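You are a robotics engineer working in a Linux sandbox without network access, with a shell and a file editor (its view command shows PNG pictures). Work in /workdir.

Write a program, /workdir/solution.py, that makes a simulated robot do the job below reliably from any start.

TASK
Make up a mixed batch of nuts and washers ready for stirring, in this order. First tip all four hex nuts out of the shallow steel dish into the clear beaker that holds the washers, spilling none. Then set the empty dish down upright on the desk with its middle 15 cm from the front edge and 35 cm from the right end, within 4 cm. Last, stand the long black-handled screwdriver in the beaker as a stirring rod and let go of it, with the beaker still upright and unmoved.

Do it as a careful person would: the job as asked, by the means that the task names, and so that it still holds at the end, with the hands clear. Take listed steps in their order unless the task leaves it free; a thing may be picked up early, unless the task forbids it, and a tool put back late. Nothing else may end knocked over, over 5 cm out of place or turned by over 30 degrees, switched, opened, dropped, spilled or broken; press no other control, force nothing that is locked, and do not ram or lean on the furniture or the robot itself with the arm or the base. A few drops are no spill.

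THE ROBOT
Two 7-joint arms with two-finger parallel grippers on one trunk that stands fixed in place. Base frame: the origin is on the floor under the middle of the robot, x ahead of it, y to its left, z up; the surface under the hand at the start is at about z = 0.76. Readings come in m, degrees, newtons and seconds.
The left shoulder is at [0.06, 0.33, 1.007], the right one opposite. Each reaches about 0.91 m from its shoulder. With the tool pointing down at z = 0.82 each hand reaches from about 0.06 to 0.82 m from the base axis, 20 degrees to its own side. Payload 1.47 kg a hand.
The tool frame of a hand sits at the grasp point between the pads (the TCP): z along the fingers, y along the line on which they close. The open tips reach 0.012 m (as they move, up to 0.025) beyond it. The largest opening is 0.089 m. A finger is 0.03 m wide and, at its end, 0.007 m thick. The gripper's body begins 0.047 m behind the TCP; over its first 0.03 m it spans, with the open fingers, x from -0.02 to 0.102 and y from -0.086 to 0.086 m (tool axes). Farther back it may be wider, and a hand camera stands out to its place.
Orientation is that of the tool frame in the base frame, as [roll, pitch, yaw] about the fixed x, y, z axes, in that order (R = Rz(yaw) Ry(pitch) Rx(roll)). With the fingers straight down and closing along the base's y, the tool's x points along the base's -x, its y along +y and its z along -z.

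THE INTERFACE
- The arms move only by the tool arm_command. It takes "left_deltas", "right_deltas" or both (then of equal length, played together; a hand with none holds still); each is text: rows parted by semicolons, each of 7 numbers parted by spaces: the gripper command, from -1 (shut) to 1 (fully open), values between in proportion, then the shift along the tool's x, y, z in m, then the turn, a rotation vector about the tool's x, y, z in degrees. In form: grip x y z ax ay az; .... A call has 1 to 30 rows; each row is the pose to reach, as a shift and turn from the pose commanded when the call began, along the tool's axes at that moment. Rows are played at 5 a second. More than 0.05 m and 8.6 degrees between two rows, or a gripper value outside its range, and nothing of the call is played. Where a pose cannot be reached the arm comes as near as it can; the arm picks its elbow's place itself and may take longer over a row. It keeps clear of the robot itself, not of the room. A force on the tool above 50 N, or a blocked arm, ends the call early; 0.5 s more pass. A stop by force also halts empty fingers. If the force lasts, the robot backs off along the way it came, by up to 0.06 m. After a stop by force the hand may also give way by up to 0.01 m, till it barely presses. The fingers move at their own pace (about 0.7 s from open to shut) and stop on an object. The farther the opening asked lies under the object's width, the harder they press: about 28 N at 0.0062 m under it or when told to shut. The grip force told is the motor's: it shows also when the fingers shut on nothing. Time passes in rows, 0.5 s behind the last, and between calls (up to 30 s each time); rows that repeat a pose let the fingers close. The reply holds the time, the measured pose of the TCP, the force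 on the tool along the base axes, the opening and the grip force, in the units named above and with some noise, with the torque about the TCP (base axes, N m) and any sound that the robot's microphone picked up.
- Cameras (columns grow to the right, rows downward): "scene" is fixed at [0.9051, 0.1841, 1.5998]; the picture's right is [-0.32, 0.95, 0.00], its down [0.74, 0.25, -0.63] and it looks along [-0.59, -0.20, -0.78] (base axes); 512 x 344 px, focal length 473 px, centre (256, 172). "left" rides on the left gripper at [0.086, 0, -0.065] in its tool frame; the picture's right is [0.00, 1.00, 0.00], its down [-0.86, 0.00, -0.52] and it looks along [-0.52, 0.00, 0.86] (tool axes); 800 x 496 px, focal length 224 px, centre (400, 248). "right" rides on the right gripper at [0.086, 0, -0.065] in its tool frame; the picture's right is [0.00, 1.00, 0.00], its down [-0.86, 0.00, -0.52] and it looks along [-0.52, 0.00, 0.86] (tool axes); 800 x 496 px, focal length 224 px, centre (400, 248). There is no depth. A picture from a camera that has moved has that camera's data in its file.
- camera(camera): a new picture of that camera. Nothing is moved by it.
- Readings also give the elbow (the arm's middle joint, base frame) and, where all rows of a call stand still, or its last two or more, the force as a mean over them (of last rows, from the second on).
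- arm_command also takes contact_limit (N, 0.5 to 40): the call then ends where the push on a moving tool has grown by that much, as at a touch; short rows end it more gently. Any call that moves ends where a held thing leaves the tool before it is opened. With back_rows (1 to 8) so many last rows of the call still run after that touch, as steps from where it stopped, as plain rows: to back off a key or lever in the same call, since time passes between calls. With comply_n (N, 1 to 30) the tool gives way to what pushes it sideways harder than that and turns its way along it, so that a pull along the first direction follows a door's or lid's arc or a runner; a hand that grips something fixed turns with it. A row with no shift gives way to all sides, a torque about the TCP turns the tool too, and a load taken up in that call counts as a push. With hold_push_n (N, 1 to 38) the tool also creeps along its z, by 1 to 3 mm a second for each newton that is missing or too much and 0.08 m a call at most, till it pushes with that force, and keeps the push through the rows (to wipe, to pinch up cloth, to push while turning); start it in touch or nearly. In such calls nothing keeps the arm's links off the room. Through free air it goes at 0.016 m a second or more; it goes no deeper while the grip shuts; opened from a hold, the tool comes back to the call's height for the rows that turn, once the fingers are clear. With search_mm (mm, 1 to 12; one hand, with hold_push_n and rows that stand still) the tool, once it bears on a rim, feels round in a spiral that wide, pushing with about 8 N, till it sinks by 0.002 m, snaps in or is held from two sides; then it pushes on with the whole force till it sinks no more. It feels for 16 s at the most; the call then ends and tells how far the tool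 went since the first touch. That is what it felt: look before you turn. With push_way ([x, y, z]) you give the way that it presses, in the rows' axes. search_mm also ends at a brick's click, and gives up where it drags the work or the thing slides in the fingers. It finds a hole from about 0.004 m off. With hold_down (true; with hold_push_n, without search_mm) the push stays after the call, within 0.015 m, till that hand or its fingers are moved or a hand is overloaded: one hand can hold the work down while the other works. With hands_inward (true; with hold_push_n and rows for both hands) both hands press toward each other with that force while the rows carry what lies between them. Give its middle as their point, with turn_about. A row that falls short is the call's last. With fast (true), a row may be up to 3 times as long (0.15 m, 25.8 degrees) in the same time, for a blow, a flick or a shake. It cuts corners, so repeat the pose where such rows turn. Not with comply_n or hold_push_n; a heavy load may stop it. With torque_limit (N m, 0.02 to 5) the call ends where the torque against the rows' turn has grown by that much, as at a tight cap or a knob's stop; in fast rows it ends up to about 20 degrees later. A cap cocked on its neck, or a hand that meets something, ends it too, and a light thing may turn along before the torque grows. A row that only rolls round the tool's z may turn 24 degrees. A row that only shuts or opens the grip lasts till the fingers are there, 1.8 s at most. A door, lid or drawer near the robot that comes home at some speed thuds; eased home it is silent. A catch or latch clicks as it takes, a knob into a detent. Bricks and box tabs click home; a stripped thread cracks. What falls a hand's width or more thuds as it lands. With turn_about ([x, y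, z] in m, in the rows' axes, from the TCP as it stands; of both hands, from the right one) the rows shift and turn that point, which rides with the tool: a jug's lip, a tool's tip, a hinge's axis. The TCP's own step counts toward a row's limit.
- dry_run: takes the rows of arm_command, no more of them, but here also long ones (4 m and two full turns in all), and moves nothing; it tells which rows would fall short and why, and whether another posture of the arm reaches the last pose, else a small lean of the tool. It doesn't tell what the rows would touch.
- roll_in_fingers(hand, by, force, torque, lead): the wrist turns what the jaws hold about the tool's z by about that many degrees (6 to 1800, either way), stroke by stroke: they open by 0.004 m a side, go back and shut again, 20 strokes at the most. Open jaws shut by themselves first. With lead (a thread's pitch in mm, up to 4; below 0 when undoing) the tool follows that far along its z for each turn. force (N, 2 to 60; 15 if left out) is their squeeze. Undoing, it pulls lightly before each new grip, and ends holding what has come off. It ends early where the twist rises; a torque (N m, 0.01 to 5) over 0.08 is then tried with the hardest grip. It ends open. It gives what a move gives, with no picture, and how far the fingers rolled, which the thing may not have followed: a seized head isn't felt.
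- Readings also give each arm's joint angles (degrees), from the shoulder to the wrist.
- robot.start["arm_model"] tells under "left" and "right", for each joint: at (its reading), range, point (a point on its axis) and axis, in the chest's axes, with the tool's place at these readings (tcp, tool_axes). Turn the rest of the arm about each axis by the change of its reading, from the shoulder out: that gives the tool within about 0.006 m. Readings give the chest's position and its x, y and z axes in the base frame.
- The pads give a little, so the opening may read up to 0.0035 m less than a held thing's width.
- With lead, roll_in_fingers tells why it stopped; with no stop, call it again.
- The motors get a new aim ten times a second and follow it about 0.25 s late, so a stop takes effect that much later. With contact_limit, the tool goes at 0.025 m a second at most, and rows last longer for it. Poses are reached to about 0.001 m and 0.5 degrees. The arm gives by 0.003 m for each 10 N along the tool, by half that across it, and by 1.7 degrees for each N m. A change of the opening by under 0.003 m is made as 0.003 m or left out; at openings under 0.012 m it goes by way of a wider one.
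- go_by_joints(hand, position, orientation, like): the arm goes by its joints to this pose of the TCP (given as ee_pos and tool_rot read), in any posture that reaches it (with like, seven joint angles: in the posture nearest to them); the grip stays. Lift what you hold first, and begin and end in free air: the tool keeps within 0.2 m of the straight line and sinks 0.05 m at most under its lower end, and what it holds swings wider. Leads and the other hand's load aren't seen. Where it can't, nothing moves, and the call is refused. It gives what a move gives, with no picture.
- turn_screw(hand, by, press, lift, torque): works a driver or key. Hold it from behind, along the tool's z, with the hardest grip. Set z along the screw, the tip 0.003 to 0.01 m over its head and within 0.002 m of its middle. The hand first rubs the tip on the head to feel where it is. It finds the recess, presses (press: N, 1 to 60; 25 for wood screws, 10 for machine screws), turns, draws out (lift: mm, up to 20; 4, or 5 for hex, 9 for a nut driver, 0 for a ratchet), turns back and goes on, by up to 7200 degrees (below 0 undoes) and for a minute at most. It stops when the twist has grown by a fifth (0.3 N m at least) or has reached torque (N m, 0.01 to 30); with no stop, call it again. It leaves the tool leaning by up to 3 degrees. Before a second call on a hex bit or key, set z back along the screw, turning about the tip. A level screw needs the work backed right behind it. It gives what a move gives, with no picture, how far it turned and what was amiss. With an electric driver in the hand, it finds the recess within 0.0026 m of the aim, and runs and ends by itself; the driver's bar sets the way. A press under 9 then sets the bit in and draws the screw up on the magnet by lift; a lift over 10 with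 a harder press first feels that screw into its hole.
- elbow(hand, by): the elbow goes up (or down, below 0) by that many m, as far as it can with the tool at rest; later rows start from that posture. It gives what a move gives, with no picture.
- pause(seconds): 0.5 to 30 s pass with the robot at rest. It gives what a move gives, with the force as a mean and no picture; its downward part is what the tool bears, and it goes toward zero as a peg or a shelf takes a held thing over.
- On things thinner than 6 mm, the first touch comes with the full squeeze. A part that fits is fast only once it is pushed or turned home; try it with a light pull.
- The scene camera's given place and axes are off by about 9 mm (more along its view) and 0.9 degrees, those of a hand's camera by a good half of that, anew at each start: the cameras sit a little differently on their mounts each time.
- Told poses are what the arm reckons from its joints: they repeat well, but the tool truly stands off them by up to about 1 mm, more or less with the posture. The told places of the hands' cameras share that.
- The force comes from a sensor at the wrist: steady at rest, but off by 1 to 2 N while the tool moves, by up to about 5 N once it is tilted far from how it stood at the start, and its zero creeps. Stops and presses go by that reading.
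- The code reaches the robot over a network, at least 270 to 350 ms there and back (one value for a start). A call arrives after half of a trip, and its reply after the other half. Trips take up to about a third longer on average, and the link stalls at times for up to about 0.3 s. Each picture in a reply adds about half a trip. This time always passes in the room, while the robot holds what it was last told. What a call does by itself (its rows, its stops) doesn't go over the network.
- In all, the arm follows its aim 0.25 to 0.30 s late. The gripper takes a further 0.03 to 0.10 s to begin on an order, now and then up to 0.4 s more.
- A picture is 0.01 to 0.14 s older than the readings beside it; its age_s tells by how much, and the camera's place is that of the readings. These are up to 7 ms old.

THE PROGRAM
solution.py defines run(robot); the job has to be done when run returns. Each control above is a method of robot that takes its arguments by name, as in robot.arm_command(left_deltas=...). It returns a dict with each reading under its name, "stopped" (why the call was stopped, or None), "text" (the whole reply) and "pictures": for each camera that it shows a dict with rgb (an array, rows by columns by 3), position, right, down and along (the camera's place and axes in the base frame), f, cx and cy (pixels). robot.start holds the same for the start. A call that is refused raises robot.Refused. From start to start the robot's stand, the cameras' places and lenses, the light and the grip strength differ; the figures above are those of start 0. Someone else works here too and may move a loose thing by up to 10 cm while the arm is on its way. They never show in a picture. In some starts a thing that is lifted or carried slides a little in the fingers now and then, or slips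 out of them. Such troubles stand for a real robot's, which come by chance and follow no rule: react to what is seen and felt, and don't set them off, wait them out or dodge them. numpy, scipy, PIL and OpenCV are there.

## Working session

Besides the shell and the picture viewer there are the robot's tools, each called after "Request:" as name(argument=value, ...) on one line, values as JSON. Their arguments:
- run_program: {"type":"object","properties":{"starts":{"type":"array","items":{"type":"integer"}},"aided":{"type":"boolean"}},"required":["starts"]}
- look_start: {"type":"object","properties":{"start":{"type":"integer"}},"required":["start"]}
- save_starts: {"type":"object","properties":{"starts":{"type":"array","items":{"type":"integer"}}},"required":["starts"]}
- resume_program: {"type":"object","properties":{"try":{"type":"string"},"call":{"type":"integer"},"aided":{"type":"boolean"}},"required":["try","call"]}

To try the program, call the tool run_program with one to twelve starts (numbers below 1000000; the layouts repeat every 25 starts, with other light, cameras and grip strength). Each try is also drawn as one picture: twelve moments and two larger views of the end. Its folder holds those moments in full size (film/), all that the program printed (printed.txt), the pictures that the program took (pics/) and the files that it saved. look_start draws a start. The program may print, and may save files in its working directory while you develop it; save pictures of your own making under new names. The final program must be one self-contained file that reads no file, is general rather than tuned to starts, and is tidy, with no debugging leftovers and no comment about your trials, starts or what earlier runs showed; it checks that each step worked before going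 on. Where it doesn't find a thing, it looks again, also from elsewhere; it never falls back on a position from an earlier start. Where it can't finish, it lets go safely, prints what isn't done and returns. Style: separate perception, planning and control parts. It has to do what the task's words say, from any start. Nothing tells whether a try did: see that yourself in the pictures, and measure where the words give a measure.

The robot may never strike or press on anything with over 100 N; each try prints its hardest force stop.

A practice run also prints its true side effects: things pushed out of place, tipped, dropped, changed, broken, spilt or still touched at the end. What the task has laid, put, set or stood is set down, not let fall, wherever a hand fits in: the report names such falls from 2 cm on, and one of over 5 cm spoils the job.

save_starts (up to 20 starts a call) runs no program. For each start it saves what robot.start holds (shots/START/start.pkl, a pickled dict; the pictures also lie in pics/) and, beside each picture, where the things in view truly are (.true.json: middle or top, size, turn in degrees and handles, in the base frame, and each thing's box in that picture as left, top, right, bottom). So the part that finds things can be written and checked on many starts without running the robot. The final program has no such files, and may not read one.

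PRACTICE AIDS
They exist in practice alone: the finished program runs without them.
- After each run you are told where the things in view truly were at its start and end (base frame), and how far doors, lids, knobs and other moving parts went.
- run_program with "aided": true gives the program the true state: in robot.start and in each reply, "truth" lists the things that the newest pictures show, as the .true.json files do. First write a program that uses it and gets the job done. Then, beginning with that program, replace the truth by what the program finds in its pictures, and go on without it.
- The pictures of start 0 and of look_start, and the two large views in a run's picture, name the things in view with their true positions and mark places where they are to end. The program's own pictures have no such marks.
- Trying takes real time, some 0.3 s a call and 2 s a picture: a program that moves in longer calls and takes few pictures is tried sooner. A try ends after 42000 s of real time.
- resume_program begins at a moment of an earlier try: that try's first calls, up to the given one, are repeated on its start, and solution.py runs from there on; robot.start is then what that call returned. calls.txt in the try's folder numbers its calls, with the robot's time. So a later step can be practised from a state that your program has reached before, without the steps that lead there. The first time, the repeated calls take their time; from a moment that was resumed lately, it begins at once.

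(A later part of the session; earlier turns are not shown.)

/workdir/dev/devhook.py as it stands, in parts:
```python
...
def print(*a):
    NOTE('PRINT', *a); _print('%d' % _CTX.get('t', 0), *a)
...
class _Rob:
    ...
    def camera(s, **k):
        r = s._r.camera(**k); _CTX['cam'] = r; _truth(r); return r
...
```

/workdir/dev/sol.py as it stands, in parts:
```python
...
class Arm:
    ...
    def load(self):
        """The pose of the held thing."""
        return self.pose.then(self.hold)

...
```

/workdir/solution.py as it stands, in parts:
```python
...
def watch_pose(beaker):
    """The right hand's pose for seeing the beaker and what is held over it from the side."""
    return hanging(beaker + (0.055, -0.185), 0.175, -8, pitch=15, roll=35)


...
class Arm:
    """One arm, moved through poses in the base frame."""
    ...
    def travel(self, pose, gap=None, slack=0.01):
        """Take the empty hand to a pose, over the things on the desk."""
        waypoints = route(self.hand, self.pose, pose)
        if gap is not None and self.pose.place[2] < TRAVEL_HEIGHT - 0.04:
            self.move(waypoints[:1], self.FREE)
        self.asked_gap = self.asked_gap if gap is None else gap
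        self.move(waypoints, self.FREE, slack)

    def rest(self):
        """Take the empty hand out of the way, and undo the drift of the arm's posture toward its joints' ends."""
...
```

Request:
run_program(starts=[2021])

```text
start 2021: the program ran to its end; ended at 175 s after 93 calls; force stops 0; side effects: none; picture: runs/026_start2021/film.png
truly, at the start (base frame, m): fuse dish middle [0.59, -0.13, 0.77], turned -90.0 degrees; lab beaker middle [0.57, 0.032, 0.807], turned -90.0 degrees; nut middle [0.577, -0.117, 0.768], turned -90.0 degrees; nut middle [0.577, -0.143, 0.768], turned -90.0 degrees; nut middle [0.603, -0.117, 0.768], turned -90.0 degrees; nut middle [0.603, -0.143, 0.768], turned -90.0 degrees; desk front top [0.5, 0.25, 0.76], turned -90.0 degrees; flat screwdriver middle [0.522, 0.17, 0.769], turned -71.0 degrees
truly, at the end (base frame, m): fuse dish middle [0.517, -0.203, 0.77], turned -92.0 degrees; lab beaker middle [0.57, 0.032, 0.807], turned -90.0 degrees; nut middle [0.553, 0.044, 0.771], turned 159.0 degrees; nut middle [0.589, 0.039, 0.772], turned 7.0 degrees; nut middle [0.584, 0.02, 0.773], turned 62.0 degrees; nut middle [0.578, 0.051, 0.772], turned 14.0 degrees; desk front top [0.5, 0.25, 0.76], turned -90.0 degrees; flat screwdriver middle [0.587, 0.037, 0.851], turned -62.0 degrees; tester switch middle [0.742, 0.319, 0.814], turned to -10.0 degrees (shut -10.0, open 10.0); fuse holder cap middle [0.742, 0.278, 0.821], turned -90.0 degrees; test probe middle [0.664, 0.512, 0.768], turned 108.0 degrees
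truly, parts that move: tester switch turns from -10 (shut) to 10 (open) degrees: -10 at the start, -10 to -10 on the way, -10 at the end; soldering iron power key slides from 0 (shut) to 1 (open) mm: -0 at the start, -0 to -0 on the way, -0 at the end; monitor power key slides from 0 (shut) to 1 (open) mm: -0 at the start, -0 to -0 on the way, -0 at the end; fuel gauge needle turns from 0 (shut) to 100 (open) degrees: -0 at the start, -0 to -0 on the way, -0 at the end
```

Request:
run_program(starts=[3000,3001,3002,3003,3004,3005,3006,3007,3008,3009,3010,3011])

```text
start 3000: the program ran to its end; ended at 174 s after 88 calls; force stops 0; side effects: none; picture: runs/027_start3000/film.png
truly, at the start (base frame, m): fuse dish middle [0.54, -0.13, 0.77], turned -90.0 degrees; lab beaker middle [0.52, 0.032, 0.807], turned -90.0 degrees; nut middle [0.527, -0.117, 0.768], turned -90.0 degrees; nut middle [0.527, -0.143, 0.768], turned -90.0 degrees; nut middle [0.553, -0.117, 0.768], turned -90.0 degrees; nut middle [0.553, -0.143, 0.768], turned -90.0 degrees; desk front top [0.45, 0.25, 0.76], turned -90.0 degrees; flat screwdriver middle [0.472, 0.17, 0.769], turned -71.0 degrees
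truly, at the end (base frame, m): fuse dish middle [0.472, -0.201, 0.77], turned -100.0 degrees; lab beaker middle [0.52, 0.032, 0.807], turned -90.0 degrees; nut middle [0.509, 0.036, 0.771], turned -29.0 degrees; nut middle [0.52, 0.012, 0.775], turned 171.0 degrees; nut middle [0.532, 0.046, 0.768], turned 125.0 degrees; nut middle [0.54, 0.022, 0.771], turned -19.0 degrees; desk front top [0.45, 0.25, 0.76], turned -90.0 degrees; flat screwdriver middle [0.538, 0.032, 0.85], turned -62.0 degrees; tester switch middle [0.692, 0.319, 0.814], turned to -10.0 degrees (shut -10.0, open 10.0); fuse holder cap middle [0.692, 0.278, 0.821], turned -90.0 degrees; test probe middle [0.614, 0.512, 0.768], turned 108.0 degrees; test probe middle [0.64, 0.503, 0.768], turned 104.0 degrees; fuel gauge tester middle [0.721, 0.33, 0.795], turned -90.0 degrees
truly, parts that move: soldering iron power key slides from 0 (shut) to 1 (open) mm: -0 at the start, -0 to -0 on the way, -0 at the end; tester switch turns from -10 (shut) to 10 (open) degrees: -10 at the start, -10 to -10 on the way, -10 at the end; monitor power key slides from 0 (shut) to 1 (open) mm: -0 at the start, -0 to -0 on the way, -0 at the end; fuel gauge needle turns from 0 (shut) to 100 (open) degrees: -0 at the start, -0 to -0 on the way, -0 at the end

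start 3001: the program ran to its end; ended at 173 s after 89 calls; force stops 0; side effects: none; picture: runs/027_start3001/film.png
truly, at the start (base frame, m): fuse dish middle [0.59, -0.18, 0.77], turned -90.0 degrees; lab beaker middle [0.57, -0.018, 0.807], turned -90.0 degrees; nut middle [0.577, -0.167, 0.768], turned -90.0 degrees; nut middle [0.577, -0.193, 0.768], turned -90.0 degrees; nut middle [0.603, -0.167, 0.768], turned -90.0 degrees; nut middle [0.603, -0.193, 0.768], turned -90.0 degrees; desk front top [0.5, 0.2, 0.76], turned -90.0 degrees; flat screwdriver middle [0.522, 0.12, 0.769], turned -71.0 degrees
truly, at the end (base frame, m): fuse dish middle [0.519, -0.253, 0.77], turned -100.0 degrees; lab beaker middle [0.57, -0.018, 0.807], turned -90.0 degrees; nut middle [0.561, -0.032, 0.771], turned 59.0 degrees; nut middle [0.59, -0.031, 0.775], turned -113.0 degrees; nut middle [0.562, -0.012, 0.771], turned 177.0 degrees; nut middle [0.585, -0.013, 0.768], turned 48.0 degrees; desk front top [0.5, 0.2, 0.76], turned -90.0 degrees; flat screwdriver middle [0.589, -0.019, 0.85], turned -62.0 degrees; test probe middle [0.664, 0.462, 0.768], turned 108.0 degrees; tester switch middle [0.742, 0.269, 0.814], turned to -10.0 degrees (shut -10.0, open 10.0); test probe middle [0.69, 0.453, 0.768], turned 104.0 degrees; fuse holder cap middle [0.742, 0.228, 0.821], turned -90.0 degrees
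truly, parts that move: tester switch turns from -10 (shut) to 10 (open) degrees: -10 at the start, -10 to -10 on the way, -10 at the end; soldering iron power key slides from 0 (shut) to 1 (open) mm: -0 at the start, -0 to -0 on the way, -0 at the end; monitor power key slides from 0 (shut) to 1 (open) mm: -0 at the start, -0 to -0 on the way, -0 at the end; fuel gauge needle turns from 0 (shut) to 100 (open) degrees: -0 at the start, -0 to -0 on the way, -0 at the end

start 3002: the program ran to its end; ended at 172 s after 90 calls; force stops 0; side effects: none; picture: runs/027_start3002/film.png
truly, at the start (base frame, m): fuse dish middle [0.59, -0.08, 0.77], turned -90.0 degrees; lab beaker middle [0.57, 0.082, 0.807], turned -90.0 degrees; nut middle [0.577, -0.067, 0.768], turned -90.0 degrees; nut middle [0.577, -0.093, 0.768], turned -90.0 degrees; nut middle [0.603, -0.067, 0.768], turned -90.0 degrees; nut middle [0.603, -0.093, 0.768], turned -90.0 degrees; desk front top [0.5, 0.3, 0.76], turned -90.0 degrees; flat screwdriver middle [0.522, 0.22, 0.769], turned -71.0 degrees
truly, at the end (base frame, m): fuse dish middle [0.519, -0.153, 0.77], turned -102.0 degrees; lab beaker middle [0.57, 0.082, 0.807], turned -90.0 degrees; nut middle [0.582, 0.102, 0.772], turned 151.0 degrees; nut middle [0.574, 0.057, 0.772], turned -152.0 degrees; nut middle [0.546, 0.084, 0.773], turned -95.0 degrees; nut middle [0.586, 0.073, 0.773], turned 121.0 degrees; desk front top [0.5, 0.3, 0.76], turned -90.0 degrees; flat screwdriver middle [0.587, 0.085, 0.85], turned -60.0 degrees; fuse holder cap middle [0.742, 0.328, 0.821], turned -90.0 degrees; tester switch middle [0.742, 0.369, 0.814], turned to -10.0 degrees (shut -10.0, open 10.0)
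truly, parts that move: tester switch turns from -10 (shut) to 10 (open) degrees: -10 at the start, -10 to -10 on the way, -10 at the end; monitor power key slides from 0 (shut) to 1 (open) mm: -0 at the start, -0 to -0 on the way, -0 at the end; soldering iron power key slides from 0 (shut) to 1 (open) mm: -0 at the start, -0 to -0 on the way, -0 at the end; fuel gauge needle turns from 0 (shut) to 100 (open) degrees: -0 at the start, -0 to -0 on the way, -0 at the end

start 3003: the program ran to its end; ended at 182 s after 92 calls; force stops 0; side effects: none; picture: runs/027_start3003/film.png
truly, at the start (base frame, m): fuse dish middle [0.59, -0.13, 0.77], turned -90.0 degrees; lab beaker middle [0.57, 0.032, 0.807], turned -90.0 degrees; nut middle [0.577, -0.117, 0.768], turned -90.0 degrees; nut middle [0.577, -0.143, 0.768], turned -90.0 degrees; nut middle [0.603, -0.117, 0.768], turned -90.0 degrees; nut middle [0.603, -0.143, 0.768], turned -90.0 degrees; desk front top [0.5, 0.25, 0.76], turned -90.0 degrees; flat screwdriver middle [0.522, 0.17, 0.769], turned -71.0 degrees
truly, at the end (base frame, m): fuse dish middle [0.515, -0.2, 0.77], turned -90.0 degrees; lab beaker middle [0.57, 0.032, 0.807], turned -90.0 degrees; nut middle [0.564, 0.051, 0.768], turned 8.0 degrees; nut middle [0.55, 0.027, 0.771], turned -15.0 degrees; nut middle [0.589, 0.041, 0.773], turned -71.0 degrees; nut middle [0.577, 0.022, 0.771], turned -49.0 degrees; desk front top [0.5, 0.25, 0.76], turned -90.0 degrees; flat screwdriver middle [0.586, 0.022, 0.849], turned -64.0 degrees; tester switch middle [0.742, 0.319, 0.814], turned to -10.0 degrees (shut -10.0, open 10.0); fuse holder cap middle [0.742, 0.278, 0.821], turned -90.0 degrees; test probe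 middle [0.664, 0.512, 0.768], turned 108.0 degrees
truly, parts that move: tester switch turns from -10 (shut) to 10 (open) degrees: -10 at the start, -10 to -10 on the way, -10 at the end; soldering iron power key slides from 0 (shut) to 1 (open) mm: -0 at the start, -0 to -0 on the way, -0 at the end; fuel gauge needle turns from 0 (shut) to 100 (open) degrees: -0 at the start, -0 to -0 on the way, -0 at the end

start 3004: the program ran to its end; ended at 172 s after 89 calls; force stops 0; side effects: none; picture: runs/027_start3004/film.png
truly, at the start (base frame, m): fuse dish middle [0.54, -0.13, 0.77], turned -90.0 degrees; lab beaker middle [0.52, 0.032, 0.807], turned -90.0 degrees; nut middle [0.527, -0.117, 0.768], turned -90.0 degrees; nut middle [0.527, -0.143, 0.768], turned -90.0 degrees; nut middle [0.553, -0.117, 0.768], turned -90.0 degrees; nut middle [0.553, -0.143, 0.768], turned -90.0 degrees; desk front top [0.45, 0.25, 0.76], turned -90.0 degrees; flat screwdriver middle [0.472, 0.17, 0.769], turned -71.0 degrees
truly, at the end (base frame, m): fuse dish middle [0.47, -0.196, 0.77], turned -100.0 degrees; lab beaker middle [0.52, 0.032, 0.807], turned -90.0 degrees; nut middle [0.521, 0.05, 0.772], turned -28.0 degrees; nut middle [0.519, 0.031, 0.772], turned 98.0 degrees; nut middle [0.535, 0.011, 0.774], turned 29.0 degrees; nut middle [0.538, 0.041, 0.77], turned 30.0 degrees; desk front top [0.45, 0.25, 0.76], turned -90.0 degrees; flat screwdriver middle [0.54, 0.031, 0.853], turned -64.0 degrees; tester switch middle [0.692, 0.319, 0.814], turned to -10.0 degrees (shut -10.0, open 10.0); fuse holder cap middle [0.692, 0.278, 0.821], turned -90.0 degrees; test probe middle [0.614, 0.512, 0.768], turned 108.0 degrees;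 test probe middle [0.64, 0.503, 0.768], turned 104.0 degrees; fuel gauge tester middle [0.721, 0.33, 0.795], turned -90.0 degrees
truly, parts that move: soldering iron power key slides from 0 (shut) to 1 (open) mm: -0 at the start, -0 to -0 on the way, -0 at the end; tester switch turns from -10 (shut) to 10 (open) degrees: -10 at the start, -10 to -10 on the way, -10 at the end; fuel gauge needle turns from 0 (shut) to 100 (open) degrees: -0 at the start, -0 to -0 on the way, -0 at the end

start 3005: the program ran to its end; ended at 214 s after 111 calls; force stops 0; side effects: none; picture: runs/027_start3005/film.png
truly, at the start (base frame, m): fuse dish middle [0.59, -0.18, 0.77], turned -90.0 degrees; lab beaker middle [0.57, -0.018, 0.807], turned -90.0 degrees; nut middle [0.577, -0.167, 0.768], turned -90.0 degrees; nut middle [0.577, -0.193, 0.768], turned -90.0 degrees; nut middle [0.603, -0.167, 0.768], turned -90.0 degrees; nut middle [0.603, -0.193, 0.768], turned -90.0 degrees; desk front top [0.5, 0.2, 0.76], turned -90.0 degrees; flat screwdriver middle [0.522, 0.12, 0.769], turned -71.0 degrees
truly, at the end (base frame, m): fuse dish middle [0.519, -0.251, 0.77], turned -100.0 degrees; lab beaker middle [0.57, -0.018, 0.807], turned -90.0 degrees; nut middle [0.558, -0.038, 0.771], turned -118.0 degrees; nut middle [0.575, -0.008, 0.77], turned -45.0 degrees; nut middle [0.584, -0.032, 0.773], turned 49.0 degrees; nut middle [0.589, -0.011, 0.773], turned 91.0 degrees; desk front top [0.5, 0.2, 0.76], turned -90.0 degrees; flat screwdriver middle [0.588, -0.019, 0.85], turned -63.0 degrees; test probe middle [0.664, 0.462, 0.768], turned 108.0 degrees; tester switch middle [0.742, 0.269, 0.814], turned to -10.0 degrees (shut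 -10.0, open 10.0); test probe middle [0.69, 0.453, 0.768], turned 104.0 degrees; fuse holder cap middle [0.742, 0.228, 0.821], turned -90.0 degrees
truly, parts that move: soldering iron power key slides from 0 (shut) to 1 (open) mm: -0 at the start, -0 to -0 on the way, -0 at the end; tester switch turns from -10 (shut) to 10 (open) degrees: -10 at the start, -10 to -10 on the way, -10 at the end; monitor power key slides from 0 (shut) to 1 (open) mm: -0 at the start, -0 to -0 on the way, -0 at the end; fuel gauge needle turns from 0 (shut) to 100 (open) degrees: -0 at the start, -0 to -0 on the way, -0 at the end
Setback: the dish has slid in the fingers.
Setback: the dish slipped out of the fingers.

start 3006: the program ran to its end; ended at 171 s after 89 calls; force stops 0; side effects: none; picture: runs/027_start3006/film.png
truly, at the start (base frame, m): fuse dish middle [0.59, -0.08, 0.77], turned -90.0 degrees; lab beaker middle [0.57, 0.082, 0.807], turned -90.0 degrees; nut middle [0.577, -0.067, 0.768], turned -90.0 degrees; nut middle [0.577, -0.093, 0.768], turned -90.0 degrees; nut middle [0.603, -0.067, 0.768], turned -90.0 degrees; nut middle [0.603, -0.093, 0.768], turned -90.0 degrees; desk front top [0.5, 0.3, 0.76], turned -90.0 degrees; flat screwdriver middle [0.522, 0.22, 0.769], turned -71.0 degrees
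truly, at the end (base frame, m): fuse dish middle [0.521, -0.15, 0.77], turned -101.0 degrees; lab beaker middle [0.57, 0.082, 0.807], turned -90.0 degrees; nut middle [0.562, 0.065, 0.771], turned -94.0 degrees; nut middle [0.579, 0.06, 0.768], turned -48.0 degrees; nut middle [0.552, 0.087, 0.783], turned 156.0 degrees; nut middle [0.551, 0.084, 0.771], turned -140.0 degrees; desk front top [0.5, 0.3, 0.76], turned -90.0 degrees; flat screwdriver middle [0.587, 0.086, 0.85], turned -62.0 degrees; fuse holder cap middle [0.742, 0.328, 0.821], turned -90.0 degrees; tester switch middle [0.742, 0.369, 0.814], turned to -10.0 degrees (shut -10.0, open 10.0); washer middle [0.558, 0.094, 0.765], turned -99.0 degrees
truly, parts that move: tester switch turns from -10 (shut) to 10 (open) degrees: -10 at the start, -10 to -10 on the way, -10 at the end; soldering iron power key slides from 0 (shut) to 1 (open) mm: -0 at the start, -0 to -0 on the way, -0 at the end; fuel gauge needle turns from 0 (shut) to 100 (open) degrees: -0 at the start, -0 to -0 on the way, -0 at the end

start 3007: the program ran to its end; ended at 174 s after 89 calls; force stops 0; side effects: none; picture: runs/027_start3007/film.png
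truly, at the start (base frame, m): fuse dish middle [0.59, -0.13, 0.77], turned -90.0 degrees; lab beaker middle [0.57, 0.032, 0.807], turned -90.0 degrees; nut middle [0.577, -0.117, 0.768], turned -90.0 degrees; nut middle [0.577, -0.143, 0.768], turned -90.0 degrees; nut middle [0.603, -0.117, 0.768], turned -90.0 degrees; nut middle [0.603, -0.143, 0.768], turned -90.0 degrees; desk front top [0.5, 0.25, 0.76], turned -90.0 degrees; flat screwdriver middle [0.522, 0.17, 0.769], turned -71.0 degrees
truly, at the end (base frame, m): fuse dish middle [0.516, -0.205, 0.77], turned -91.0 degrees; lab beaker middle [0.57, 0.032, 0.807], turned -90.0 degrees; nut middle [0.569, 0.04, 0.77], turned -89.0 degrees; nut middle [0.584, 0.046, 0.78], turned -175.0 degrees; nut middle [0.589, 0.027, 0.771], turned 140.0 degrees; desk front top [0.5, 0.25, 0.76], turned -90.0 degrees; flat screwdriver middle [0.587, 0.037, 0.85], turned -62.0 degrees; tester switch middle [0.742, 0.319, 0.814], turned to -10.0 degrees (shut -10.0, open 10.0); fuse holder cap middle [0.742, 0.278, 0.821], turned -90.0 degrees; test probe middle [0.664, 0.512, 0.768], turned 108.0 degrees
truly, parts that move: tester switch turns from -10 (shut) to 10 (open) degrees: -10 at the start, -10 to -10 on the way, -10 at the end; soldering iron power key slides from 0 (shut) to 1 (open) mm: -0 at the start, -0 to -0 on the way, -0 at the end; fuel gauge needle turns from 0 (shut) to 100 (open) degrees: -0 at the start, -0 to -0 on the way, -0 at the end

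start 3008: the program ran to its end; ended at 171 s after 90 calls; force stops 0; side effects: none; picture: runs/027_start3008/film.png
truly, at the start (base frame, m): fuse dish middle [0.54, -0.13, 0.77], turned -90.0 degrees; lab beaker middle [0.52, 0.032, 0.807], turned -90.0 degrees; nut middle [0.527, -0.117, 0.768], turned -90.0 degrees; nut middle [0.527, -0.143, 0.768], turned -90.0 degrees; nut middle [0.553, -0.117, 0.768], turned -90.0 degrees; nut middle [0.553, -0.143, 0.768], turned -90.0 degrees; desk front top [0.45, 0.25, 0.76], turned -90.0 degrees; flat screwdriver middle [0.472, 0.17, 0.769], turned -71.0 degrees
truly, at the end (base frame, m): fuse dish middle [0.469, -0.201, 0.77], turned -100.0 degrees; lab beaker middle [0.52, 0.032, 0.807], turned -90.0 degrees; nut middle [0.522, 0.025, 0.771], turned 116.0 degrees; nut middle [0.53, 0.046, 0.768], turned 27.0 degrees; nut middle [0.532, 0.012, 0.773], turned -170.0 degrees; nut middle [0.538, 0.028, 0.771], turned -125.0 degrees; desk front top [0.45, 0.25, 0.76], turned -90.0 degrees; flat screwdriver middle [0.538, 0.032, 0.85], turned -62.0 degrees; tester switch middle [0.692, 0.319, 0.814], turned to -10.0 degrees (shut -10.0, open 10.0); fuse holder cap middle [0.692, 0.278, 0.821], turned -90.0 degrees; test probe middle [0.614, 0.512, 0.768], turned 108.0 degrees; test probe middle [0.64, 0.503, 0.768], turned 104.0 degrees; fuel gauge tester middle [0.721, 0.33, 0.795], turned -90.0 degrees
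truly, parts that move: soldering iron power key slides from 0 (shut) to 1 (open) mm: -0 at the start, -0 to -0 on the way, -0 at the end; tester switch turns from -10 (shut) to 10 (open) degrees: -10 at the start, -10 to -10 on the way, -10 at the end; fuel gauge needle turns from 0 (shut) to 100 (open) degrees: -0 at the start, -0 to -0 on the way, -0 at the end

start 3009: the program ran to its end; ended at 173 s after 89 calls; force stops 0; side effects: none; picture: runs/027_start3009/film.png
truly, at the start (base frame, m): fuse dish middle [0.59, -0.18, 0.77], turned -90.0 degrees; lab beaker middle [0.57, -0.018, 0.807], turned -90.0 degrees; nut middle [0.577, -0.167, 0.768], turned -90.0 degrees; nut middle [0.577, -0.193, 0.768], turned -90.0 degrees; nut middle [0.603, -0.167, 0.768], turned -90.0 degrees; nut middle [0.603, -0.193, 0.768], turned -90.0 degrees; desk front top [0.5, 0.2, 0.76], turned -90.0 degrees; flat screwdriver middle [0.522, 0.12, 0.769], turned -71.0 degrees
truly, at the end (base frame, m): fuse dish middle [0.519, -0.253, 0.77], turned -99.0 degrees; lab beaker middle [0.57, -0.019, 0.807], turned -90.0 degrees; nut middle [0.591, -0.021, 0.771], turned -89.0 degrees; nut middle [0.551, -0.014, 0.772], turned 120.0 degrees; nut middle [0.579, -0.009, 0.771], turned 33.0 degrees; nut middle [0.559, -0.036, 0.771], turned 83.0 degrees; desk front top [0.5, 0.2, 0.76], turned -90.0 degrees; flat screwdriver middle [0.588, -0.019, 0.85], turned -64.0 degrees; test probe middle [0.664, 0.462, 0.768], turned 108.0 degrees; tester switch middle [0.742, 0.269, 0.814], turned to -10.0 degrees (shut -10.0, open 10.0); test probe middle [0.69, 0.453, 0.768], turned 104.0 degrees; fuse holder cap middle [0.742, 0.228, 0.821], turned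 -90.0 degrees
truly, parts that move: soldering iron power key slides from 0 (shut) to 1 (open) mm: -0 at the start, -0 to -0 on the way, -0 at the end; tester switch turns from -10 (shut) to 10 (open) degrees: -10 at the start, -10 to -10 on the way, -10 at the end; monitor power key slides from 0 (shut) to 1 (open) mm: -0 at the start, -0 to -0 on the way, -0 at the end; fuel gauge needle turns from 0 (shut) to 100 (open) degrees: -0 at the start, -0 to -0 on the way, -0 at the end

start 3010: the program ran to its end; ended at 177 s after 89 calls; force stops 0; side effects: none; picture: runs/027_start3010/film.png
truly, at the start (base frame, m): fuse dish middle [0.59, -0.08, 0.77], turned -90.0 degrees; lab beaker middle [0.57, 0.082, 0.807], turned -90.0 degrees; nut middle [0.577, -0.067, 0.768], turned -90.0 degrees; nut middle [0.577, -0.093, 0.768], turned -90.0 degrees; nut middle [0.603, -0.067, 0.768], turned -90.0 degrees; nut middle [0.603, -0.093, 0.768], turned -90.0 degrees; desk front top [0.5, 0.3, 0.76], turned -90.0 degrees; flat screwdriver middle [0.522, 0.22, 0.769], turned -71.0 degrees; washer middle [0.562, 0.093, 0.765], turned -90.0 degrees
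truly, at the end (base frame, m): fuse dish middle [0.52, -0.153, 0.77], turned -100.0 degrees; lab beaker middle [0.57, 0.082, 0.807], turned -90.0 degrees; nut middle [0.561, 0.104, 0.772], turned 24.0 degrees; nut middle [0.567, 0.087, 0.773], turned 118.0 degrees; nut middle [0.549, 0.078, 0.772], turned -174.0 degrees; nut middle [0.584, 0.096, 0.772], turned 44.0 degrees; desk front top [0.5, 0.3, 0.76], turned -90.0 degrees; flat screwdriver middle [0.587, 0.084, 0.85], turned -60.0 degrees; fuse holder cap middle [0.742, 0.328, 0.821], turned -90.0 degrees; tester switch middle [0.742, 0.369, 0.814], turned to -10.0 degrees (shut -10.0, open 10.0)
truly, parts that move: tester switch turns from -10 (shut) to 10 (open) degrees: -10 at the start, -10 to -10 on the way, -10 at the end; soldering iron power key slides from 0 (shut) to 1 (open) mm: -0 at the start, -0 to -0 on the way, -0 at the end

start 3011: the program ran to its end; ended at 181 s after 90 calls; force stops 0; side effects: none; picture: runs/027_start3011/film.png
truly, at the start (base frame, m): fuse dish middle [0.59, -0.13, 0.77], turned -90.0 degrees; lab beaker middle [0.57, 0.032, 0.807], turned -90.0 degrees; nut middle [0.577, -0.117, 0.768], turned -90.0 degrees; nut middle [0.577, -0.143, 0.768], turned -90.0 degrees; nut middle [0.603, -0.117, 0.768], turned -90.0 degrees; nut middle [0.603, -0.143, 0.768], turned -90.0 degrees; desk front top [0.5, 0.25, 0.76], turned -90.0 degrees; flat screwdriver middle [0.522, 0.17, 0.769], turned -71.0 degrees
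truly, at the end (base frame, m): fuse dish middle [0.519, -0.202, 0.77], turned -90.0 degrees; lab beaker middle [0.57, 0.032, 0.807], turned -90.0 degrees; nut middle [0.558, 0.043, 0.773], turned 103.0 degrees; nut middle [0.545, 0.031, 0.773], turned 89.0 degrees; nut middle [0.591, 0.034, 0.773], turned 9.0 degrees; nut middle [0.578, 0.043, 0.768], turned -88.0 degrees; desk front top [0.5, 0.25, 0.76], turned -90.0 degrees; flat screwdriver middle [0.588, 0.031, 0.85], turned -61.0 degrees; tester switch middle [0.742, 0.319, 0.814], turned to -10.0 degrees (shut -10.0, open 10.0); fuse holder cap middle [0.742, 0.278, 0.821], turned -90.0 degrees; test probe middle [0.664, 0.512, 0.768], turned 108.0 degrees
truly, parts that move: soldering iron power key slides from 0 (shut) to 1 (open) mm: -0 at the start, -0 to -0 on the way, -0 at the end; tester switch turns from -10 (shut) to 10 (open) degrees: -10 at the start, -10 to -10 on the way, -10 at the end
```

View /workdir/runs/027_start3007/film.png

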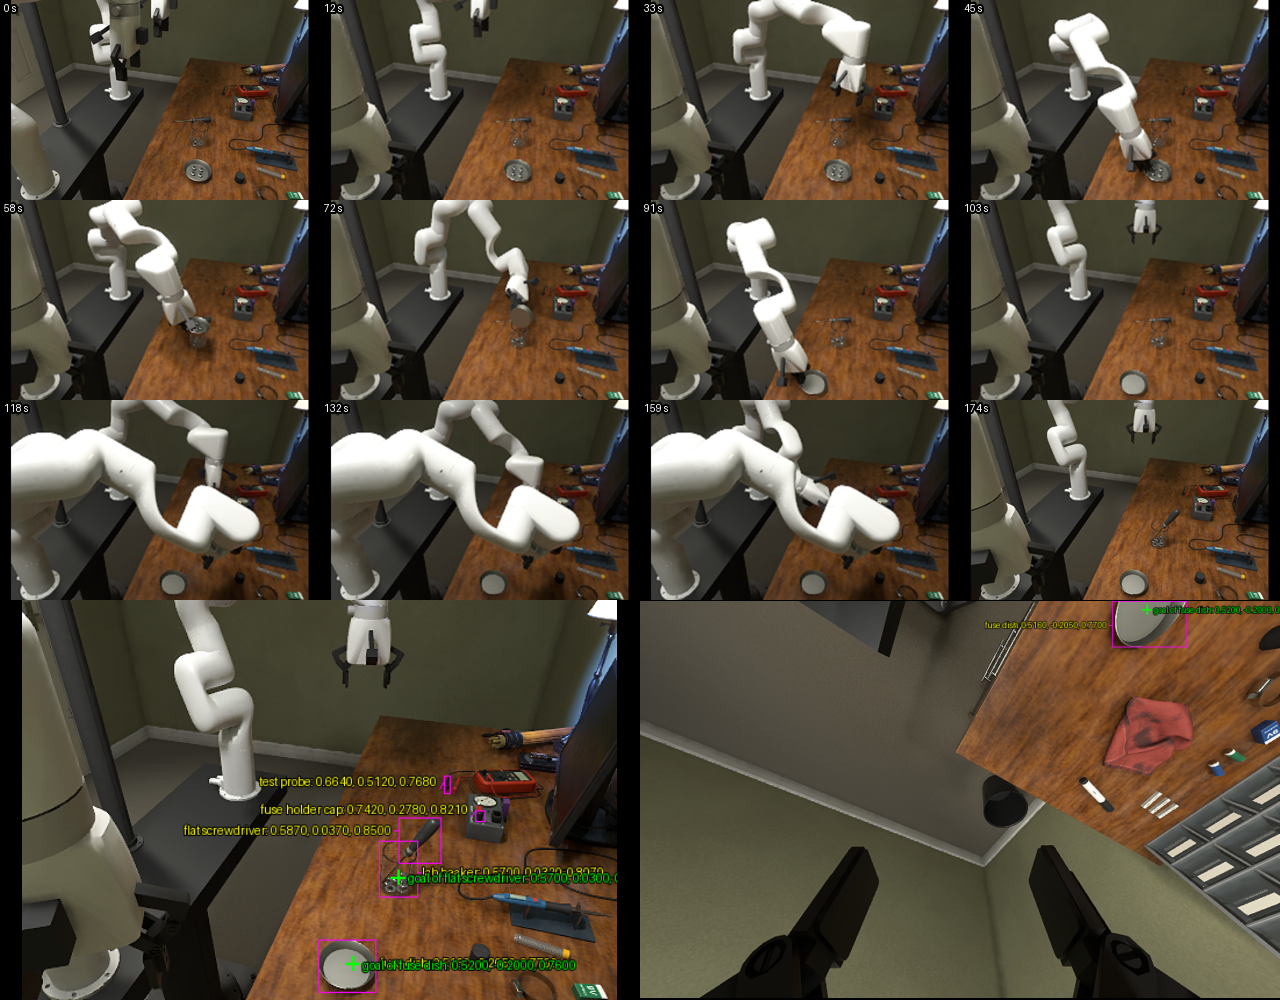

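```bash
cd /workdir/runs && ls 027_start3007 027_start3007/pics | tr '\n' ' '; echo; cat 027_start3005/printed.txt; cut -c1-130 027_start3005/calls.txt | sed -n 28,70p; cmp ../solution.py ../dev/final_v3.py && echo same
```

```text
027_start3007: calls.txt film film.png pics printed.txt solution.py  027_start3007/pics: 000_left.json 000_left.png 000_right.json 000_right.png 000_scene.json 000_scene.png 002_right.json 002_right.png 005_right.json 005_right.png 010_left.json 010_left.png 013_left.json 013_left.png 015_left.json 015_left.png 018_left.json 018_left.png 022_left.json 022_left.png 024_left.json 024_left.png 028_left.json 028_left.png 030_left.json 030_left.png 036_left.json 036_left.png 039_left.json 039_left.png 041_left.json 041_left.png 045_left.json 045_left.png 048_left.json 048_left.png 054_left.json 054_left.png 058_left.json 058_left.png 065_left.json 065_left.png 070_right.json 070_right.png 073_right.json 073_right.png 075_left.json 075_left.png 079_left.json 079_left.png 080_right.json 080_right.png 088_right.json 088_right.png 089_right.json 089_right.png 092_right.json 092_right.png 095_right.json 095_right.png 106_left.json 106_left.png 107_right.json 107_right.png 
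Setback: the dish has slid in the fingers.
Setback: the dish slipped out of the fingers.
28 50.8 s arm_command
29 51.1 s camera
30 53.4 s arm_command
31 53.7 s camera
32 54.5 s dry_run
33 55.3 s arm_command
34 57.0 s arm_command
35 61.2 s arm_command
36 62.6 s go_by_joints
37 64.1 s arm_command
38 67.8 s arm_command
39 68.2 s camera
40 70.3 s arm_command
41 70.8 s camera
42 71.5 s dry_run
43 75.2 s arm_command
44 75.5 s camera
45 78.5 s arm_command
46 79.0 s camera
47 81.8 s arm_command
48 83.1 s arm_command
49 85.3 s arm_command
50 86.7 s arm_command
51 87.0 s camera
52 89.3 s arm_command
53 89.6 s camera
54 91.9 s arm_command
55 92.2 s camera
56 93.0 s dry_run
57 96.3 s arm_command
58 96.7 s camera
59 102.3 s arm_command
60 102.6 s camera
61 110.6 s arm_command
62 113.7 s arm_command
63 118.7 s arm_command
64 119.0 s camera
65 119.9 s dry_run
66 124.2 s arm_command
67 124.6 s camera
68 130.2 s arm_command
69 131.5 s arm_command
70 133.6 s arm_command
same
```

```bash
cd /workdir && python3 - <<'E'
import json,cv2,numpy as np
d='runs/027_start3007/pics/'
tiles=[]
for n in ['054_left','065_left','070_right','073_right','075_left','080_right','106_left','107_right']:
    j=json.load(open(d+n+'.json')); im=cv2.imread(d+n+'.png')
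    p=np.array([.572,.034,.772])-np.array(j['position']); z=p@j['along']
    f=j.get('f',j.get('focal')); u=f*(p@j['right'])/z+j['cx']; v=f*(p@j['down'])/z+j['cy']
    r=max(12,f*0.05/z); s=160/r
    M=np.array([[s,0,160-s*u],[0,s,160-s*v]])
    t=cv2.warpAffine(im,M,(320,320),flags=cv2.INTER_CUBIC); t=np.clip((t/255.)**.75*255*1.15,0,255).astype(np.uint8)
    cv2.putText(t,n,(4,16),0,.5,(0,255,255),1); tiles.append(t)
cv2.imwrite('dev/zoom3007.png',np.vstack([np.hstack(tiles[:4]),np.hstack(tiles[4:])]))
E
```

```text
(no output)
```

View /workdir/dev/zoom3007.png

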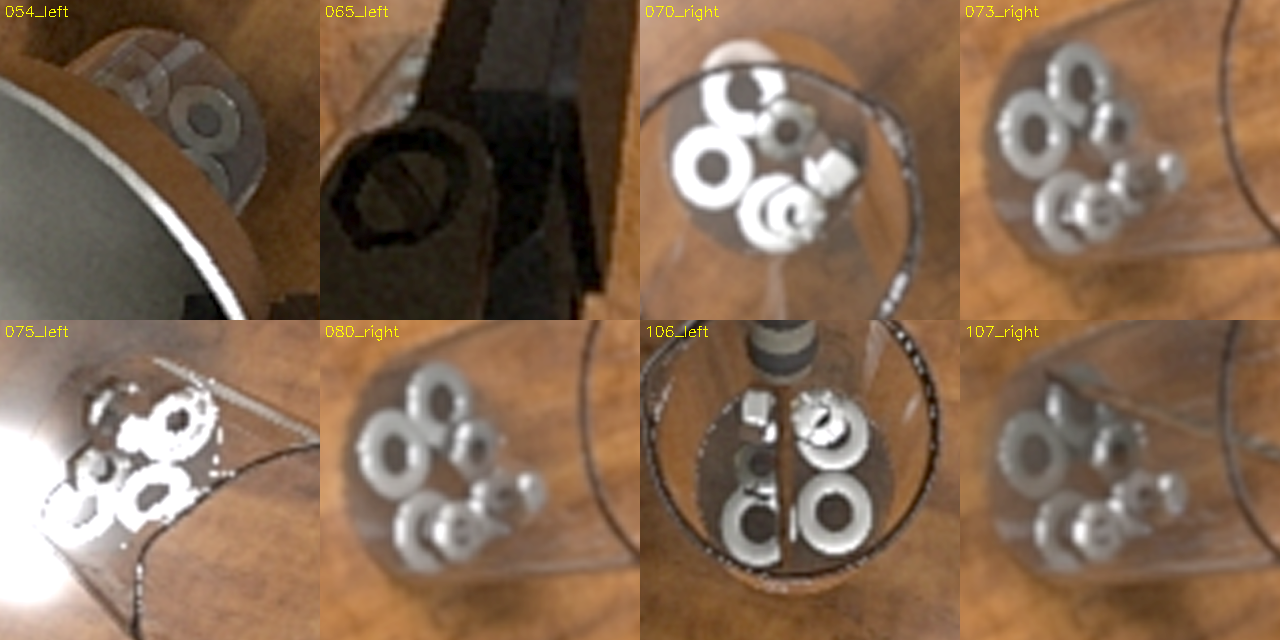

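```bash
cd /workdir && tail -2 runs/027_start3007/calls.txt && cat dev/final_v3.py > solution.py && cat >> solution.py <<'E'


def run(robot):
    arm = Arm(robot, 'right')
    arm.travel(watch_pose(np.array([0.57, 0.03])), slack=0.1)
    print([np.round(t['centre'], 3).tolist() for t in robot.camera(camera='right')['truth'] if t['name'] == 'nut'])
    arm.rest()
E
```

```text
88 171.7 s arm_command
89 173.8 s go_by_joints
```

Request:
resume_program(try="027_start3007", call=89, aided=true)

```text
start 3007: the program ran to its end; ended at 185 s after 4 calls; force stops 0; side effects: none; picture: runs/028_start3007/film.png
truly, at the start (base frame, m): fuse dish middle [0.59, -0.13, 0.77], turned -90.0 degrees; lab beaker middle [0.57, 0.032, 0.807], turned -90.0 degrees; nut middle [0.577, -0.117, 0.768], turned -90.0 degrees; nut middle [0.577, -0.143, 0.768], turned -90.0 degrees; nut middle [0.603, -0.117, 0.768], turned -90.0 degrees; nut middle [0.603, -0.143, 0.768], turned -90.0 degrees; desk front top [0.5, 0.25, 0.76], turned -90.0 degrees; flat screwdriver middle [0.522, 0.17, 0.769], turned -71.0 degrees
truly, at the end (base frame, m): fuse dish middle [0.516, -0.205, 0.77], turned -91.0 degrees; lab beaker middle [0.57, 0.032, 0.807], turned -90.0 degrees; nut middle [0.569, 0.04, 0.77], turned -89.0 degrees; nut middle [0.586, 0.044, 0.768], turned 28.0 degrees; nut middle [0.584, 0.046, 0.78], turned -175.0 degrees; nut middle [0.589, 0.027, 0.771], turned 140.0 degrees; desk front top [0.5, 0.25, 0.76], turned -90.0 degrees; flat screwdriver middle [0.587, 0.037, 0.85], turned -62.0 degrees; tester switch middle [0.742, 0.319, 0.814], turned to -10.0 degrees (shut -10.0, open 10.0); fuse holder cap middle [0.742, 0.278, 0.821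], turned -90.0 degrees; test probe middle [0.664, 0.512, 0.768], turned 108.0 degrees
truly, parts that move: tester switch turns from -10 (shut) to 10 (open) degrees: -10 at the start, -10 to -10 on the way, -10 at the end; top desk pedestal drawer slides from 0 (shut) to 455 (open) mm: 0 at the start, 0 to 0 on the way, 0 at the end
[[0.569, 0.04, 0.77], [0.586, 0.044, 0.768], [0.584, 0.046, 0.78], [0.589, 0.027, 0.771]]
```

```bash
cd /workdir && cp dev/final_v3.py solution.py && cmp solution.py runs/027_start3007/solution.py && echo restored
```

```text
restored
```

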